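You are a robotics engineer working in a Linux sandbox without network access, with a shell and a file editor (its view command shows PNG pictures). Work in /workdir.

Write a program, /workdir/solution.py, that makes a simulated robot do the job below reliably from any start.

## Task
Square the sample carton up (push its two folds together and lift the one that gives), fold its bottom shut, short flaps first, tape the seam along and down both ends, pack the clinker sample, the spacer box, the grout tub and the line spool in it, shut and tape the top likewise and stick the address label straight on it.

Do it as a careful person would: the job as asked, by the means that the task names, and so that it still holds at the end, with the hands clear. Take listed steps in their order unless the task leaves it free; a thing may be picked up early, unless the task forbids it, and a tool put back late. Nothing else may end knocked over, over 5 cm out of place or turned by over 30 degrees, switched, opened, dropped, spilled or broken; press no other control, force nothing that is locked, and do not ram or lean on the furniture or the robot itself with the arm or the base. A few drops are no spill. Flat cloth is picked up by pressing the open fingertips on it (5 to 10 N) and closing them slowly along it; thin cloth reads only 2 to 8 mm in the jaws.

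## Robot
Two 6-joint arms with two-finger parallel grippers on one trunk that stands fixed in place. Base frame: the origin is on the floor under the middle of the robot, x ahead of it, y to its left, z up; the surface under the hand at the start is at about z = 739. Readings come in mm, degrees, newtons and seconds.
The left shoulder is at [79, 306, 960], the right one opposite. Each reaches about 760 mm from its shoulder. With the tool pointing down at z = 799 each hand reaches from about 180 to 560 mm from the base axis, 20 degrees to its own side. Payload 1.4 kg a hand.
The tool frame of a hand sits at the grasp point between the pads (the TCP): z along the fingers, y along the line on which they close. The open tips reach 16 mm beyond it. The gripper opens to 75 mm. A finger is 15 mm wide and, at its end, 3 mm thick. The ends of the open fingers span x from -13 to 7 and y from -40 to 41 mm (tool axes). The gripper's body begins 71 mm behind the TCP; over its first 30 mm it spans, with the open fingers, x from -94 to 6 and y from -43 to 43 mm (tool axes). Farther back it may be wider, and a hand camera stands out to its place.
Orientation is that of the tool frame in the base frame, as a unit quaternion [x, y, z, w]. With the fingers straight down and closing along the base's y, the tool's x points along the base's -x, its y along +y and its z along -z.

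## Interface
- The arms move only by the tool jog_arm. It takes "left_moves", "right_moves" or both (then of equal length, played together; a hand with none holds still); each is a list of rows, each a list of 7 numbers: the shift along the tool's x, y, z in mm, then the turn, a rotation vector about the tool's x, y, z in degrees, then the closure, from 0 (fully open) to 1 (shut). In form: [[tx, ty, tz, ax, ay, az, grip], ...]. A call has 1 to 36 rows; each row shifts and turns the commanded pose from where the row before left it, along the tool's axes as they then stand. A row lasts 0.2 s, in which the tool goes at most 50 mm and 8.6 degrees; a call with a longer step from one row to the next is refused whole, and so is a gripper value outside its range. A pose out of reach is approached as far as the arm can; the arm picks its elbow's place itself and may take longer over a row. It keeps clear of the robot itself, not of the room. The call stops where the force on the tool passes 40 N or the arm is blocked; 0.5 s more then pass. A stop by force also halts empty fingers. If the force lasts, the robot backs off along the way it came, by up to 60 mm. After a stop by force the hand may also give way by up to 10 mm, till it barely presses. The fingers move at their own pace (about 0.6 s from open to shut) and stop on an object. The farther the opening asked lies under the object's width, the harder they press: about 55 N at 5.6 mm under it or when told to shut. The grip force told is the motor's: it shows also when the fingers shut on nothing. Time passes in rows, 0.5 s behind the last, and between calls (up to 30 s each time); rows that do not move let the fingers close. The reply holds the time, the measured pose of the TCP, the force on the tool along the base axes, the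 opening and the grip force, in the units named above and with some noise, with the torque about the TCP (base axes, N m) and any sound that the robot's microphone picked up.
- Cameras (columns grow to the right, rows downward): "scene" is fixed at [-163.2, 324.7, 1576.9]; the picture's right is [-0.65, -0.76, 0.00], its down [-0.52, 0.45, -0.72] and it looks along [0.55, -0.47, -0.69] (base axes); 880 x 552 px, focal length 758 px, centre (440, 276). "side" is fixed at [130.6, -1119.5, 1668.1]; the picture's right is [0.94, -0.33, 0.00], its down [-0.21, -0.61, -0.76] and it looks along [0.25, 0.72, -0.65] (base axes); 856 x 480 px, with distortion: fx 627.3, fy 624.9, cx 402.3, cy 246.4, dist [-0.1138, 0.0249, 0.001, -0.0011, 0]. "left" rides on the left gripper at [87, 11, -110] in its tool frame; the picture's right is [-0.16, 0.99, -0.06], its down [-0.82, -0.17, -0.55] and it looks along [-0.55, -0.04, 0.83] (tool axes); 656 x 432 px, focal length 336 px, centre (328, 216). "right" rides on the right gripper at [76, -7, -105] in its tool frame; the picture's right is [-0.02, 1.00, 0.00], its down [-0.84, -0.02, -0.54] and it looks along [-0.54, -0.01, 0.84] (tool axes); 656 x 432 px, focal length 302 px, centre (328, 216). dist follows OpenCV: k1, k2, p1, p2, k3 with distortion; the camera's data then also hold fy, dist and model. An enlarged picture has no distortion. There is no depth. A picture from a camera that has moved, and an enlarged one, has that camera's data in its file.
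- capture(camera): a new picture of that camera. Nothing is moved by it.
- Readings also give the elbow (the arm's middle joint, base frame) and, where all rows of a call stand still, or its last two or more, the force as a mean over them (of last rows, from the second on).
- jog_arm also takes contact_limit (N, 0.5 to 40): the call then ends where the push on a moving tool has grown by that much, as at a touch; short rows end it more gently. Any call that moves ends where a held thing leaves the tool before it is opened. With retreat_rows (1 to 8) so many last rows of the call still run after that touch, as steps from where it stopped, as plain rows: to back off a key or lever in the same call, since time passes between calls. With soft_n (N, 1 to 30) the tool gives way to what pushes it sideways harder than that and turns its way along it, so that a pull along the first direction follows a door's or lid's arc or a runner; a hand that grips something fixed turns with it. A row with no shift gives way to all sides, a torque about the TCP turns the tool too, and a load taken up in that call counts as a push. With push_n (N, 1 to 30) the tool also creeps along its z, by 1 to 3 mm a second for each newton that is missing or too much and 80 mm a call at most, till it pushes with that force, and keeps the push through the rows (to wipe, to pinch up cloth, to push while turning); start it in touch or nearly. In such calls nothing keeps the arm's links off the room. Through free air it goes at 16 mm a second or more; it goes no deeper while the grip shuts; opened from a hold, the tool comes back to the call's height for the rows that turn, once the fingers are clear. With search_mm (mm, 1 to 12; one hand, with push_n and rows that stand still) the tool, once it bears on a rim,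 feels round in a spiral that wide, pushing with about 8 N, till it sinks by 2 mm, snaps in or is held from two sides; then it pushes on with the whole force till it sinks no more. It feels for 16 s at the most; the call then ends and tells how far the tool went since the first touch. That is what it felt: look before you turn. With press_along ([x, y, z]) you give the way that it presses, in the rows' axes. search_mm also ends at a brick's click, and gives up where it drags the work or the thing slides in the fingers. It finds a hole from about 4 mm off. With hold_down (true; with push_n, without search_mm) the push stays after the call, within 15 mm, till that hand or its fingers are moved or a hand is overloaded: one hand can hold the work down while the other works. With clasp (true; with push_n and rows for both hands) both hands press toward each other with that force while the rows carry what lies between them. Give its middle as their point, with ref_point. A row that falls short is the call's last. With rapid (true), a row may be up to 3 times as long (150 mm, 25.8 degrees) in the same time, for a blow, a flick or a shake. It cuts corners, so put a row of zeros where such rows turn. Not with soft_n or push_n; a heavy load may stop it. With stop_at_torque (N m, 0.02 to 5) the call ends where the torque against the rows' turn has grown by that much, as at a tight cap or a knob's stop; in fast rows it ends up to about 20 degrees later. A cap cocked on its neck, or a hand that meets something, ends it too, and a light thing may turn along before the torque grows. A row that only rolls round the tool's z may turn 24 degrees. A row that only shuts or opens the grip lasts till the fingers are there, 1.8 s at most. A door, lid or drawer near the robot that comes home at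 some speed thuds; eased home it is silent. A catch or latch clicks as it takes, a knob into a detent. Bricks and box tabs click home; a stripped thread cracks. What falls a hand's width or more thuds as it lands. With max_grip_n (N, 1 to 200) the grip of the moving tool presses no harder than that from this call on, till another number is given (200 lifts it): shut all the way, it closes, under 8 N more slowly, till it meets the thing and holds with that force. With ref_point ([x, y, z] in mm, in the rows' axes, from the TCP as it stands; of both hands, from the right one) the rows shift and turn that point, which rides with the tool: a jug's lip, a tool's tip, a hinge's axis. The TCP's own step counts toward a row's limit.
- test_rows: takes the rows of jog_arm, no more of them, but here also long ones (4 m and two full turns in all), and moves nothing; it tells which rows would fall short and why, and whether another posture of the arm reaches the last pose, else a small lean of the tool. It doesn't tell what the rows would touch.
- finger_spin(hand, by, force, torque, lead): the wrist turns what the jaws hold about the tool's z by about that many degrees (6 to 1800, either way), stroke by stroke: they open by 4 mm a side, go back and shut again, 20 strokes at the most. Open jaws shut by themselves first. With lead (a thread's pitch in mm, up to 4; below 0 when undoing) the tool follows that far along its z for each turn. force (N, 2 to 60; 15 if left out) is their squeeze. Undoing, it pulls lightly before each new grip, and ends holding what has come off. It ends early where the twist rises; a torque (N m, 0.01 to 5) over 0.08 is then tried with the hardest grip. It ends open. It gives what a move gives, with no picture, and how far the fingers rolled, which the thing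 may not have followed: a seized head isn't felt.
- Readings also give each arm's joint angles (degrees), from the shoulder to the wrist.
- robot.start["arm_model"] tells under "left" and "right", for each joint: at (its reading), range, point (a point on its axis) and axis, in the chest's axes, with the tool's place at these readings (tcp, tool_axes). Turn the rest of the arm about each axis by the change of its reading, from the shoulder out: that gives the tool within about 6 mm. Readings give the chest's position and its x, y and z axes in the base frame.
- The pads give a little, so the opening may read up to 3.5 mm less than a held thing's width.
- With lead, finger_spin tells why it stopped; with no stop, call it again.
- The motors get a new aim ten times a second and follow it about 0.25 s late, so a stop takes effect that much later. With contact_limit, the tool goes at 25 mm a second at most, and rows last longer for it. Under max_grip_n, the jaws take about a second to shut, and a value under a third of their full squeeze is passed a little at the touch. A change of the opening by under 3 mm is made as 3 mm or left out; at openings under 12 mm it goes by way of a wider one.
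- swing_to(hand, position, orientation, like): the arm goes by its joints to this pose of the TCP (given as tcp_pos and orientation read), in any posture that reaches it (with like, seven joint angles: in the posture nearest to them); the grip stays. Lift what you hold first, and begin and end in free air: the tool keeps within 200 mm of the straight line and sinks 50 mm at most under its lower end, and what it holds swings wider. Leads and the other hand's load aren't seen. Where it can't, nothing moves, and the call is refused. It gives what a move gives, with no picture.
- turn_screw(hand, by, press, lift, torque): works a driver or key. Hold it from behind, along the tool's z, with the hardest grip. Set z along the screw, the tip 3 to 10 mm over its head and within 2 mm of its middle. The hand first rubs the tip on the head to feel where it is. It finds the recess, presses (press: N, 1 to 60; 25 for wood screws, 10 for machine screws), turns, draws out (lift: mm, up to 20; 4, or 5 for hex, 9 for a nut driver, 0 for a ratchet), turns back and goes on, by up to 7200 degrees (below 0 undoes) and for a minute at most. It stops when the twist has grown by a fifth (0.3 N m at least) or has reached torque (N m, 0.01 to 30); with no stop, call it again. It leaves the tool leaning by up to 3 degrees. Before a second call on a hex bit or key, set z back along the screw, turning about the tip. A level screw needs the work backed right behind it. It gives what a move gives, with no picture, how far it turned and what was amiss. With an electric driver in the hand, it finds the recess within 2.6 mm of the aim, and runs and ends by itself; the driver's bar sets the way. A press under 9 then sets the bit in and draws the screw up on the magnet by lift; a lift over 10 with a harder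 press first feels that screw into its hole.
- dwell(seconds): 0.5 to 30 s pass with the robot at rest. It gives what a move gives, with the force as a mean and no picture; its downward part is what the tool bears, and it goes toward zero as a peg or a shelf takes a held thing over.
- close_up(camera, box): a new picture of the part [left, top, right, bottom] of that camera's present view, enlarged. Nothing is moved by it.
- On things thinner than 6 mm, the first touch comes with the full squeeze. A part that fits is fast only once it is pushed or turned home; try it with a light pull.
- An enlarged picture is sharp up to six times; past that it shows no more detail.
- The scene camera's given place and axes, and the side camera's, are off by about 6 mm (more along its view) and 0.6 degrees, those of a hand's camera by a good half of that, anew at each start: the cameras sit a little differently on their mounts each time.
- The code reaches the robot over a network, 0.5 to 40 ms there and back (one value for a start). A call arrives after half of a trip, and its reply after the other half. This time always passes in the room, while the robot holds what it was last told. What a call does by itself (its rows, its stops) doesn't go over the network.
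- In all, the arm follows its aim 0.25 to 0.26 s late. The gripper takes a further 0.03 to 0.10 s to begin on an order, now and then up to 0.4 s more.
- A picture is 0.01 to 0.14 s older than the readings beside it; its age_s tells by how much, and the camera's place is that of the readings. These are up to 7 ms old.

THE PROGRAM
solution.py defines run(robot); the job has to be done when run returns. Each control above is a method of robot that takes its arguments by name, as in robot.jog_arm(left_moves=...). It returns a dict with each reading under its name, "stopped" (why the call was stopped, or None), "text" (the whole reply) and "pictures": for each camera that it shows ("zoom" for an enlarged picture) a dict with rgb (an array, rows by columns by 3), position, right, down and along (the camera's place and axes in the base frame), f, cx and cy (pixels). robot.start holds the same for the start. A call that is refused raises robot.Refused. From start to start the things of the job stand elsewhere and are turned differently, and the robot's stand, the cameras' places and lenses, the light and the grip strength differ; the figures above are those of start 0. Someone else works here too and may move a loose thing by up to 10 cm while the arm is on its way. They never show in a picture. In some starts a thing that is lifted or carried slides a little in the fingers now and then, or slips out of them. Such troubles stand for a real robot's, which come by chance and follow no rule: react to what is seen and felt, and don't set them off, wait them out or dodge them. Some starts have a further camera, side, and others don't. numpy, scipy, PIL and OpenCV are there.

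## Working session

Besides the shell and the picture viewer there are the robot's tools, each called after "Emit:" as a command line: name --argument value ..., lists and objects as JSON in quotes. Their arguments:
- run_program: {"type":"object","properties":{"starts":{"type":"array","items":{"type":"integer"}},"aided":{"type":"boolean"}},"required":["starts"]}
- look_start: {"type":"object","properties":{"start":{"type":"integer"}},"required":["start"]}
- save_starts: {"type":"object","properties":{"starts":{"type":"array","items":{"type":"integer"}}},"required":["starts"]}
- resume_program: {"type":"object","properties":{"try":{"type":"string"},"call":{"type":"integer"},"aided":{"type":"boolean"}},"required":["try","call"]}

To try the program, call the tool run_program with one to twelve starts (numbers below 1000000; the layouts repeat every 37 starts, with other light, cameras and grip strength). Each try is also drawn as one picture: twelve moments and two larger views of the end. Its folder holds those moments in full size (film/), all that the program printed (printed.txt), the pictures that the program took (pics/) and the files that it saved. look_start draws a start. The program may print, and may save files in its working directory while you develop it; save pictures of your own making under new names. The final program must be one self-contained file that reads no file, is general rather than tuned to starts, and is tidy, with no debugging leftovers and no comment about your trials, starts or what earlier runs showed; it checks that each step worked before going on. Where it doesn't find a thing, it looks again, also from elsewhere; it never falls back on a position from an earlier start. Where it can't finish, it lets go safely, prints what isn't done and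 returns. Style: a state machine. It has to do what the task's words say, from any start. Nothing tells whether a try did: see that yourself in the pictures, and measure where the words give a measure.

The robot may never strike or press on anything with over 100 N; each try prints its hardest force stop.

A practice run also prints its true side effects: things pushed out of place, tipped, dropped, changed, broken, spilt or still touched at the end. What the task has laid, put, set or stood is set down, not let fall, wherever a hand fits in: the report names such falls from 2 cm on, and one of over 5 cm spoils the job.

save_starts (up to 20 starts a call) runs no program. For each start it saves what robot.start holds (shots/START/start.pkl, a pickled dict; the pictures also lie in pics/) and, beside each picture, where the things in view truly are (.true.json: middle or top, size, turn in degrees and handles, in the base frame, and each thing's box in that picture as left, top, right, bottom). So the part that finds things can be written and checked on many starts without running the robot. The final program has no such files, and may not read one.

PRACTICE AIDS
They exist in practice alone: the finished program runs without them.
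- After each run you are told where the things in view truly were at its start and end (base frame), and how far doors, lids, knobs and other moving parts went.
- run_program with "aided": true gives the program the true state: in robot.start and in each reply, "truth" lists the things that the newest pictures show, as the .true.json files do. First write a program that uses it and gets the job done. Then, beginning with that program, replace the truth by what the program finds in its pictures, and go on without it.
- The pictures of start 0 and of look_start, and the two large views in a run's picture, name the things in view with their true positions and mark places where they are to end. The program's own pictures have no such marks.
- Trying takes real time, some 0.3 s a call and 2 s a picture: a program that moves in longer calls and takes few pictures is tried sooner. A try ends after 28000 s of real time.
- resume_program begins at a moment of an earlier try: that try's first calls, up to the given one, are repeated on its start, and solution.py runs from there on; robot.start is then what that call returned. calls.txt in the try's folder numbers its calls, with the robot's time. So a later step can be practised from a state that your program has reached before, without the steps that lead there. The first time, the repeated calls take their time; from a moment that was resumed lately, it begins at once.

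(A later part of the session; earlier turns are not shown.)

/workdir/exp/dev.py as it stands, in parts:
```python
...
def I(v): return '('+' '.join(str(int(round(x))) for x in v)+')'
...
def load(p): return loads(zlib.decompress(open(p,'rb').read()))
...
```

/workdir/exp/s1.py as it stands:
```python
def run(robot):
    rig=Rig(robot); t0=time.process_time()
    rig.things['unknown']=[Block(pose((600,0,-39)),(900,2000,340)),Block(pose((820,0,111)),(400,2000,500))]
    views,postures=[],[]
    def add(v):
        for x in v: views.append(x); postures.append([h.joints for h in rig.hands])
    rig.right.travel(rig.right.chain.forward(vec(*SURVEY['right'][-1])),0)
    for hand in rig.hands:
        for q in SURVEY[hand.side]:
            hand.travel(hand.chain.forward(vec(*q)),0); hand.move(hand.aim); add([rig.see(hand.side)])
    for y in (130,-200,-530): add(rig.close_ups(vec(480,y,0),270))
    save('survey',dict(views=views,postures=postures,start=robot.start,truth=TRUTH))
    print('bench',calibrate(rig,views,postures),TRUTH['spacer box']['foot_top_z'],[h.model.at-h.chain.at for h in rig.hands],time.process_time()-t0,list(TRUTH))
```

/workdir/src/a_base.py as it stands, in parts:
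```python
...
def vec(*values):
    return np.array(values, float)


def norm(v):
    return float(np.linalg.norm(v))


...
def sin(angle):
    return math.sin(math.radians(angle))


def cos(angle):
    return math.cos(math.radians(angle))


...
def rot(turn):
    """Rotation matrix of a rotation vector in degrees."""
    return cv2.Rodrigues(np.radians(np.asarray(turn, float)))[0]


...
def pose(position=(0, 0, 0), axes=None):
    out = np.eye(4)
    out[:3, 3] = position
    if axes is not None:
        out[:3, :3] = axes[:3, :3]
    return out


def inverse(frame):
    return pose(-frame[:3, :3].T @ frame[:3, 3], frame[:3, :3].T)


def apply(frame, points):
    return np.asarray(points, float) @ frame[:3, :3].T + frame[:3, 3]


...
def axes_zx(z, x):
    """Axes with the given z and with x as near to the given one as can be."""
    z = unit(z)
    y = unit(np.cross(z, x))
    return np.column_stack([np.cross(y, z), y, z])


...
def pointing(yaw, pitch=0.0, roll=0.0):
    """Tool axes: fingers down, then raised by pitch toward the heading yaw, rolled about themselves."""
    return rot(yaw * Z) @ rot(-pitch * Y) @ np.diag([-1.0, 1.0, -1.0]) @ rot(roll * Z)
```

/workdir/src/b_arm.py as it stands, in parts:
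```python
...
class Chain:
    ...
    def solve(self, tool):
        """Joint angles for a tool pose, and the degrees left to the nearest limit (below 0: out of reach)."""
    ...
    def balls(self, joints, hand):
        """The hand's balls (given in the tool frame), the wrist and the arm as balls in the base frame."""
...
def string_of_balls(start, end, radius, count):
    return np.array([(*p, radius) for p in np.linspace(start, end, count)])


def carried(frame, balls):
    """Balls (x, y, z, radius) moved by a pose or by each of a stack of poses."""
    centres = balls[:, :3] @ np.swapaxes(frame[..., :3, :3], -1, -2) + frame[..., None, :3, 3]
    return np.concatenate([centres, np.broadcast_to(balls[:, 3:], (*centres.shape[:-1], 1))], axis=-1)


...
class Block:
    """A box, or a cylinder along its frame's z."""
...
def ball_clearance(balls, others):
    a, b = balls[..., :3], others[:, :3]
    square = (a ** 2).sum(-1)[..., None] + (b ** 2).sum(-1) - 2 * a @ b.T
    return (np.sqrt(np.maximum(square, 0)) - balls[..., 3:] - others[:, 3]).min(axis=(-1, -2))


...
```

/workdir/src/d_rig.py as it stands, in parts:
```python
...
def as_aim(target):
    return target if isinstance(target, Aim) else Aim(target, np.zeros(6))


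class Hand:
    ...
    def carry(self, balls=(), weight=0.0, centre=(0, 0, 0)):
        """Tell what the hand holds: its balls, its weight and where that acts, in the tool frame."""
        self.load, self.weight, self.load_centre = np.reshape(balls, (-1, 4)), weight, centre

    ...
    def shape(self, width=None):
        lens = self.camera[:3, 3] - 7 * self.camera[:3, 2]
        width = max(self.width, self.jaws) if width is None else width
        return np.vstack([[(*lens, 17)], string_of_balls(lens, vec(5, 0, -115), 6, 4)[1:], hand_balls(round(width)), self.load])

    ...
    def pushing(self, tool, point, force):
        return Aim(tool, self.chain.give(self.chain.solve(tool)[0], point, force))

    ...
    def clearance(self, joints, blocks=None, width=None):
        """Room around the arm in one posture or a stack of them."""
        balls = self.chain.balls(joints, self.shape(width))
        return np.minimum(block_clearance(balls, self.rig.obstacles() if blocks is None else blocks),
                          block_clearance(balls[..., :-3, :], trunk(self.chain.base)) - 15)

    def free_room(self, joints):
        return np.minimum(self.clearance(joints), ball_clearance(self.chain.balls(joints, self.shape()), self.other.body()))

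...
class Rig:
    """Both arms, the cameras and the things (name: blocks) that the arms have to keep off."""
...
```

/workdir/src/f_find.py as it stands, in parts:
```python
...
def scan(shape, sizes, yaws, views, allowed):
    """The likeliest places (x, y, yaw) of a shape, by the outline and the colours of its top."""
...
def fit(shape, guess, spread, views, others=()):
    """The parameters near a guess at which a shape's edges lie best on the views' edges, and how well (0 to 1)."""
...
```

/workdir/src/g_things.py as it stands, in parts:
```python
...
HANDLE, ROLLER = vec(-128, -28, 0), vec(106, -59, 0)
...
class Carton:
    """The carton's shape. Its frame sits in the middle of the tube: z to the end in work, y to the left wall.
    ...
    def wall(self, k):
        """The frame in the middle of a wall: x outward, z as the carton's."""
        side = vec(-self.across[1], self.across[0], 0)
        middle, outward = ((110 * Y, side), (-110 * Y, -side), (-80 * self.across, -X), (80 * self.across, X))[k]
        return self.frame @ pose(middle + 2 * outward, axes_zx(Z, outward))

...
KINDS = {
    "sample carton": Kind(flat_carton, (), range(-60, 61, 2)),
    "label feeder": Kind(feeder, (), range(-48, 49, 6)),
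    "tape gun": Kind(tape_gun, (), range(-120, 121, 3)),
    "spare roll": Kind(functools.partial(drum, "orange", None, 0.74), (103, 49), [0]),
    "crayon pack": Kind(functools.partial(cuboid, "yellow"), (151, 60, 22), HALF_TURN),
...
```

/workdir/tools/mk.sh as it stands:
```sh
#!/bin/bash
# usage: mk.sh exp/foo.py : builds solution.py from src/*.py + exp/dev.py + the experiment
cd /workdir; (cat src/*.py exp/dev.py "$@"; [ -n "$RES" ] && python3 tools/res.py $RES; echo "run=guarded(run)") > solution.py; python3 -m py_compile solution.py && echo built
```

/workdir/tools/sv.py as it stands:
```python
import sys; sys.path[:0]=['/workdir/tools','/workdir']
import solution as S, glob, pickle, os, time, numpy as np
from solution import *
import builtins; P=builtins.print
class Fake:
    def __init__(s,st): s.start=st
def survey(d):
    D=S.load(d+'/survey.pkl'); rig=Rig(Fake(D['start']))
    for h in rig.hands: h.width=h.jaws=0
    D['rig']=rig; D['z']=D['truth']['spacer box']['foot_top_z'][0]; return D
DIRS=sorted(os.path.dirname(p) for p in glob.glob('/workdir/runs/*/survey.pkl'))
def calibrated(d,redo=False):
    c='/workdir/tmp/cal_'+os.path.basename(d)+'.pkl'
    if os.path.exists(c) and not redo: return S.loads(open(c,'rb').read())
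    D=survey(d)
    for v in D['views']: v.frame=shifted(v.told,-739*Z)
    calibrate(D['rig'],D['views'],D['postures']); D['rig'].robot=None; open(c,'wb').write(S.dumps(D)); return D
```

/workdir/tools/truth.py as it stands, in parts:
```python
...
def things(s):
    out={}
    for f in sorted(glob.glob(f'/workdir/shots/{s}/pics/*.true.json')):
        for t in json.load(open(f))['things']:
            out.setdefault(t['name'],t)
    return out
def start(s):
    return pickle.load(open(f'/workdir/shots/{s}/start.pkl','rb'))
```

```bash
cd /workdir
cat > tmp/a.py <<'E'
import sys; sys.path.insert(0,'tools')
from sv import *
L=pickle.load(open('tmp/lay0.pkl','rb'))
L[4]['tape gun']=vec(534,-458,43); L[11]['tape gun'][2]=15; L[12]['tape gun'][2]=-20
for s,o in L.items():
    E=np.array([e[0] for e in o.pop('edges') if e]); o['edge']=(E[0]+E[-1])/2
    if o.get('q spare roll',1)<.35 or norm(o['spare roll'][:2]-o['tape gun'][:2])<140: o['spare roll']=vec(*(o['tape gun'][:2]+(-20,-220)),0,103,49)
    if o.get('q crayon pack',1)<.4: o['crayon pack']=vec(520,o['label feeder'][1]+220,0,151,60,22)
    for k in [k for k in o if k[:2]=='q ']: o.pop(k)
    r=lambda n,y:norm(o[n][:2]-(60,y)); far=[(n[:3],I(o[n][:3]),round(min(r(n,300),r(n,-300)))) for n in list(KINDS)[5:] if min(r(n,300),r(n,-300))>490]
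    if far or o['label feeder'][1]<0: P(s,'feeder',I(o['label feeder']),*far)
pickle.dump(L,open('tmp/lay.pkl','wb'))
E
python3 tmp/a.py
cat > src/h_poses.py <<'E'


# ---------------------------------------------------------------- hand poses

TIP = vec(-3, 0, 16)
TOP, END = 54.5, 114.0


def touching(hand, point, axes, force=(0, 0, 0), spot=TIP):
    """The aim that puts a spot of the hand on a point and exerts a force there."""
    tool = pose(point - axes[:3, :3] @ spot, axes)
    return hand.pushing(tool, point, np.asarray(force, float)) if any(force) else as_aim(tool)


def on(hand, frame, point, axes, down=0.0, spot=TIP):
    """The same with the point and the axes given in a frame, pressing downward."""
    return touching(hand, apply(frame, point), frame[:3, :3] @ axes, -down * Z, spot)


def short_flap(hand, box, way, pitch, angle, tilt, reach=52, width=0, down=0):
    """Fingers on a short flap (way: 1 left, -1 right); when open, the outer finger alone is on it."""
    point = apply(pose((0, 112 * way, 46.5), rot(angle * way * X)), (-3, 2 * way * (width > 0), reach))
    return on(hand, box, point, rot(tilt * way * X) @ pointing(0, pitch), down, TIP + way * width / 2 * Y)


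def long_flap(hand, box, way, pitch, angle, out=0, down=0):
    """Fingers on the left corner of a long flap (way: 1 back, -1 front), or drawn out from there."""
    axes = pointing(-90, pitch)
    return on(hand, box @ pose((82 * way, 0, 50.5), rot(-angle * way * Y)), vec(0, 76, 53) - out * axes[:, 2], axes, down)


def iron(hand, box, lean, y, height, down=0):
    """The fingers' slanted backs flat across both short flaps."""
    axes = rot(-max(lean, lean - 11 + 0.16 * height - 0.17 * y) * Y) @ pointing(90, 33, 180)
    return on(hand, box, (-8, y, 50.5 + height), axes, down, vec(-53, 0, -22))


def right_fork(hand, box, lean, x, height, down=0):
    axes = rot(-(lean + 0.3 * max(0, height - 20)) * Y) @ pointing(90, -5, 180)
    return on(hand, box, (x, -72, TOP + height), axes, down)


def left_fork(hand, box, pitch, y, height, down=0):
    return on(hand, box, (0, y, TOP + height), pointing(-90, pitch), down, vec(7, 0, 16))


def working_grip(tilt):
    """The tool's pose in the gun's frame for taping, with the camera over the roll."""
    return pose((-86, HANDLE[1], -1), pointing(0, tilt, 180))


def gun_balls():
    """The gun as balls in its own frame."""
    return np.vstack([[(27 * cos(a), 27 * sin(a), 0, 29) for a in range(0, 360, 45)],
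                      string_of_balls(HANDLE - 48 * X, HANDLE + 48 * X, 14, 5),
                      string_of_balls(ROLLER - 16 * Z, ROLLER + 16 * Z, 12, 3), [(72, -36, 0, 22)]])


def rolling(hand, box, grip, y, z, lean, push=(0, 0)):
    """The gun with its roller at (0, y, z) of the carton, its handle leaning toward +y, pushing along y and z."""
    gun = box @ pose((0, y, z), rot(-lean * X) @ axes_zx(-X, -Z)) @ pose(-ROLLER)
    return hand.pushing(gun @ grip, apply(gun, ROLLER), box[:3, 1:3] @ push)


def clasp(hand, box, x, z, lean, out=0, force=0):
    """Open jaws astride an edge of the carton, the outer finger's inner face on the end wall."""
    way = 1 if hand.side == "left" else -1
    axes = rot(-lean * Y) @ pointing(-90 * way, 27, -90 * way)
    spot = TIP + 37.5 * way * np.sign(axes[1, 1]) * Y
    return touching(hand, apply(box, (x, way * (END + out), z)), box[:3, :3] @ axes, force * (0.12 * Z - way * box[:3, 1]), spot)
E
python3 - <<'E'
s=open('/workdir/src/d_rig.py').read()
s=s.replace('''    def free_room(self, joints):''','''    def margin(self, targets, blocks=None, width=None):
        """How well the arm can take all these poses: its least room in mm, a degree to a joint's end counting as 3."""
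        postures, least = [], math.inf
        for target in targets:
            joints, spare = self.chain.solve(as_aim(target).tool)
            if spare < 0:
                return spare - 100
            postures.append(joints)
            least = min(least, 3 * spare)
        return min(least, self.clearance(np.array(postures), blocks, width).min())

    def body_at(self, target, width=None):
        return self.chain.balls(self.chain.solve(as_aim(target).tool)[0], self.shape(width))

    def free_room(self, joints):''')
open('/workdir/src/d_rig.py','w').write(s)
E
tools/mk.sh exp/s1.py; cat > tmp/w.py <<'E'
import sys; sys.path.insert(0,'tools')
from sv import *
import truth as TR
rig=Rig(Fake(TR.start(4))); L,R=rig.hands; rig.things['t']=[Block(pose((600,0,-50)),(900,2000,100))]
def ev(x,y,yaw):
    o=[]
    for sealed in (0,1):
        B=Carton(x,y,yaw,False,sealed).frame; R.carry()
        best=lambda f,opts:max((round(min(30,f(a))),-i,a) for i,a in enumerate(opts))[::2]
        for w in (-1,1): o+=[best(lambda p:R.margin([short_flap(R,B,w,p,*a) for a in ((0,0,105),(55,55),(120,0,52,60))]),(20,30,40,10))]
        o+=[best(lambda p:L.margin([long_flap(L,B,w,p,a,u) for w in (1,-1) for a in (0,76) for u in (0,60)]),(72,))[:1]]
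        o+=[best(lambda p:R.margin([iron(R,B,p,*a) for a in ((-50,115),(0,25),(0,-5),(-90,110))]),(14,20,26,32))]
        o+=[best(lambda p:R.margin([right_fork(R,B,p,*a) for a in ((22,45),(22,16),(0,0),(0,45))],[Block(pose(-999*Z),(1,1))]),(0,5,10,15,20))]
        G=working_grip(20); R.carry(carried(inverse(G),gun_balls())); path=[rolling(R,B,G,*a) for a in ((-150,0,-30),(-126,54,-30),(-114,66,6),(-20,66,0),(60,66,40),(114,66,60),(126,-25,60),(130,-25,34),(160,-25,40))]
        o+=[(round(R.margin(path,[Block(pose(-999*Z),(1,1))])),)]; RB=[R.body_at(a,20) for a in path[3:]]
        o+=[best(lambda h:min(L.margin([a:=on(L,B,(68,80,TOP),pointing(h[0],h[1],-90))],width=0),*[ball_clearance(b,L.body_at(a,0)) for b in RB]),[(h,p) for h in (-140,-150,-160) for p in (45,55,35)])]
    return ' '.join(':'.join(str(v) for v in a).replace(' ','') for a in o)
for x,y in ((450,-140),(450,-200),(450,-260),(500,-140),(500,-200),(500,-260)):
    for yaw in (30,38,46): P(x,y,yaw,'|',ev(x,y,yaw))
E
python3 tmp/w.py
```

```text
2 feeder (612 21 12) ('lin', '(510 -17 60)', 532)
3 feeder (612 -35 -2) ('lin', '(608 90 172)', 587) ('spa', '(511 -60 -84)', 511)
4 feeder (537 104 -5) ('gro', '(590 248 -60)', 533)
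5 feeder (568 96 2) ('spa', '(470 28 0)', 492)
6 feeder (591 -38 -4) ('gro', '(513 -91 -160)', 499)
11 feeder (598 -109 -8) ('lin', '(494 -2 144)', 526)
13 feeder (588 133 -13) ('spa', '(555 14 4)', 572)
16 feeder (576 26 0) ('lin', '(591 129 29)', 558)
17 feeder (645 124 -13) ('gro', '(699 -13 57)', 700) ('spa', '(510 90 -7)', 497)
20 feeder (683 -12 -7) ('lin', '(564 17 -73)', 578) ('cli', '(533 -98 117)', 514)
23 feeder (585 139 5) ('lin', '(625 12 -45)', 634)
24 feeder (689 -52 0) ('gro', '(637 54 133)', 627) ('spa', '(577 -12 -16)', 592)
28 feeder (620 40 -1) ('cli', '(604 153 12)', 564)
29 feeder (607 -3 3)
30 feeder (533 -7 -8)
31 feeder (673 -84 4) ('gro', '(503 15 108)', 527) ('lin', '(567 -98 74)', 546)
32 feeder (553 7 6) ('spa', '(525 123 -16)', 498)
33 feeder (530 -57 10)
34 feeder (524 -17 4)
36 feeder (609 68 -9) ('spa', '(485 0 -88)', 520)
built
450 -140 30 | 30:30 30:20 26 30:14 30:10 74 -131:(-140,55) 30:20 30:20 -112 30:14 30:0 26 -116:(-140,55)
450 -140 38 | 30:30 30:20 30 30:20 30:10 66 28:(-140,55) 30:20 30:20 -108 30:14 30:0 10 30:(-140,45)
450 -140 46 | 30:30 30:30 30 30:32 30:10 -116 30:(-140,45) 30:20 30:20 -103 30:14 30:0 -10 30:(-140,45)
450 -200 30 | 30:30 30:20 30 30:20 30:5 72 -146:(-140,55) 30:20 30:20 -101 30:14 30:0 26 -132:(-140,55)
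450 -200 38 | 30:30 30:30 30 30:32 30:10 12 30:(-140,55) 30:20 30:20 -14 30:14 30:0 10 30:(-140,45)
450 -200 46 | 30:30 30:40 30 -104:26 30:10 -149 30:(-140,45) 30:20 30:30 -101 30:32 30:0 -125 30:(-140,45)
450 -260 30 | 30:30 30:30 30 30:32 30:5 23 -167:(-140,55) 30:20 30:20 3 30:14 30:0 26 -154:(-140,55)
450 -260 38 | 30:30 30:40 30 -104:26 30:10 -147 -121:(-140,55) 30:20 30:30 -11 30:32 30:0 -122 11:(-140,55)
450 -260 46 | 30:40 20:40 30 -114:32 30:10 -192 30:(-140,55) 30:20 30:40 -17 -102:20 30:0 -169 30:(-140,45)
500 -140 30 | 30:30 30:30 30 30:14 30:15 92 -179:(-140,55) 30:20 30:20 -104 30:14 30:5 41 -165:(-140,55)
500 -140 38 | 30:40 30:30 30 30:26 30:15 -112 -131:(-140,55) 30:30 30:20 -103 30:14 30:10 35 -116:(-140,55)
500 -140 46 | 30:40 30:30 30 1:32 30:20 -157 30:(-140,45) 30:30 30:30 -100 30:26 30:10 -135 30:(-140,45)
500 -200 30 | 30:30 30:30 30 30:26 30:15 37 -193:(-140,55) 30:20 30:20 13 30:14 30:5 41 -180:(-140,55)
500 -200 38 | 30:40 30:30 30 20:32 30:15 -142 -145:(-140,55) 30:30 30:30 17 30:26 30:5 -119 -131:(-140,55)
500 -200 46 | 30:40 30:40 30 -110:32 30:20 -187 30:(-140,55) 30:30 30:30 3 1:32 30:10 -165 30:(-140,55)
500 -260 30 | 30:40 30:30 30 26:32 30:15 -134 -213:(-140,55) 30:20 30:30 30 30:20 30:5 -103 -200:(-140,55)
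500 -260 38 | 30:40 30:40 30 -106:32 30:15 -179 -165:(-140,55) 30:30 30:30 21 11:32 30:5 -157 -152:(-140,55)
500 -260 46 | 1:40 3:40 30 -131:26 30:20 -226 -122:(-140,55) 30:30 30:40 7 -107:32 30:10 -204 4:(-140,55)
```

```bash
cd /workdir && wc -l src/*.py exp/*.py tools/*
```

```text
   111 src/a_base.py
   201 src/b_arm.py
    60 src/c_view.py
   222 src/d_rig.py
   135 src/e_calib.py
   156 src/f_find.py
    86 src/g_things.py
    70 src/h_poses.py
    91 exp/common.py
    49 exp/dev.py
    11 exp/e1.py
    16 exp/e10.py
    15 exp/e11.py
    31 exp/e12.py
    22 exp/e13.py
    17 exp/e14.py
    23 exp/e15.py
    27 exp/e16.py
    29 exp/e17.py
    13 exp/e18.py
    28 exp/e19.py
     5 exp/e2.py
    15 exp/e20.py
    16 exp/e21.py
    13 exp/e22.py
    22 exp/e23.py
    13 exp/e24.py
    15 exp/e25.py
    15 exp/e26.py
    15 exp/e27.py
    14 exp/e28.py
    24 exp/e3.py
    29 exp/e4.py
    14 exp/e5.py
    12 exp/e6.py
    12 exp/e7.py
    19 exp/e8.py
    24 exp/e9.py
    15 exp/fl.py
    11 exp/gun.py
     7 exp/lk.py
     9 exp/pv.py
    13 exp/s1.py
    34 exp/sq.py
    15 exp/tipm.py
    24 tools/ba0.py
    31 tools/ba1.py
    17 tools/body.py
    28 tools/cam.py
    35 tools/dry.py
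    10 tools/fitk.py
     2 tools/last.sh
     3 tools/mk.sh
    24 tools/mock.py
    13 tools/mont.py
    13 tools/r2.py
    16 tools/r3.py
    10 tools/reach.py
     3 tools/res.py
    17 tools/sv.py
    16 tools/tops.py
     9 tools/truth.py
  2065 total
```

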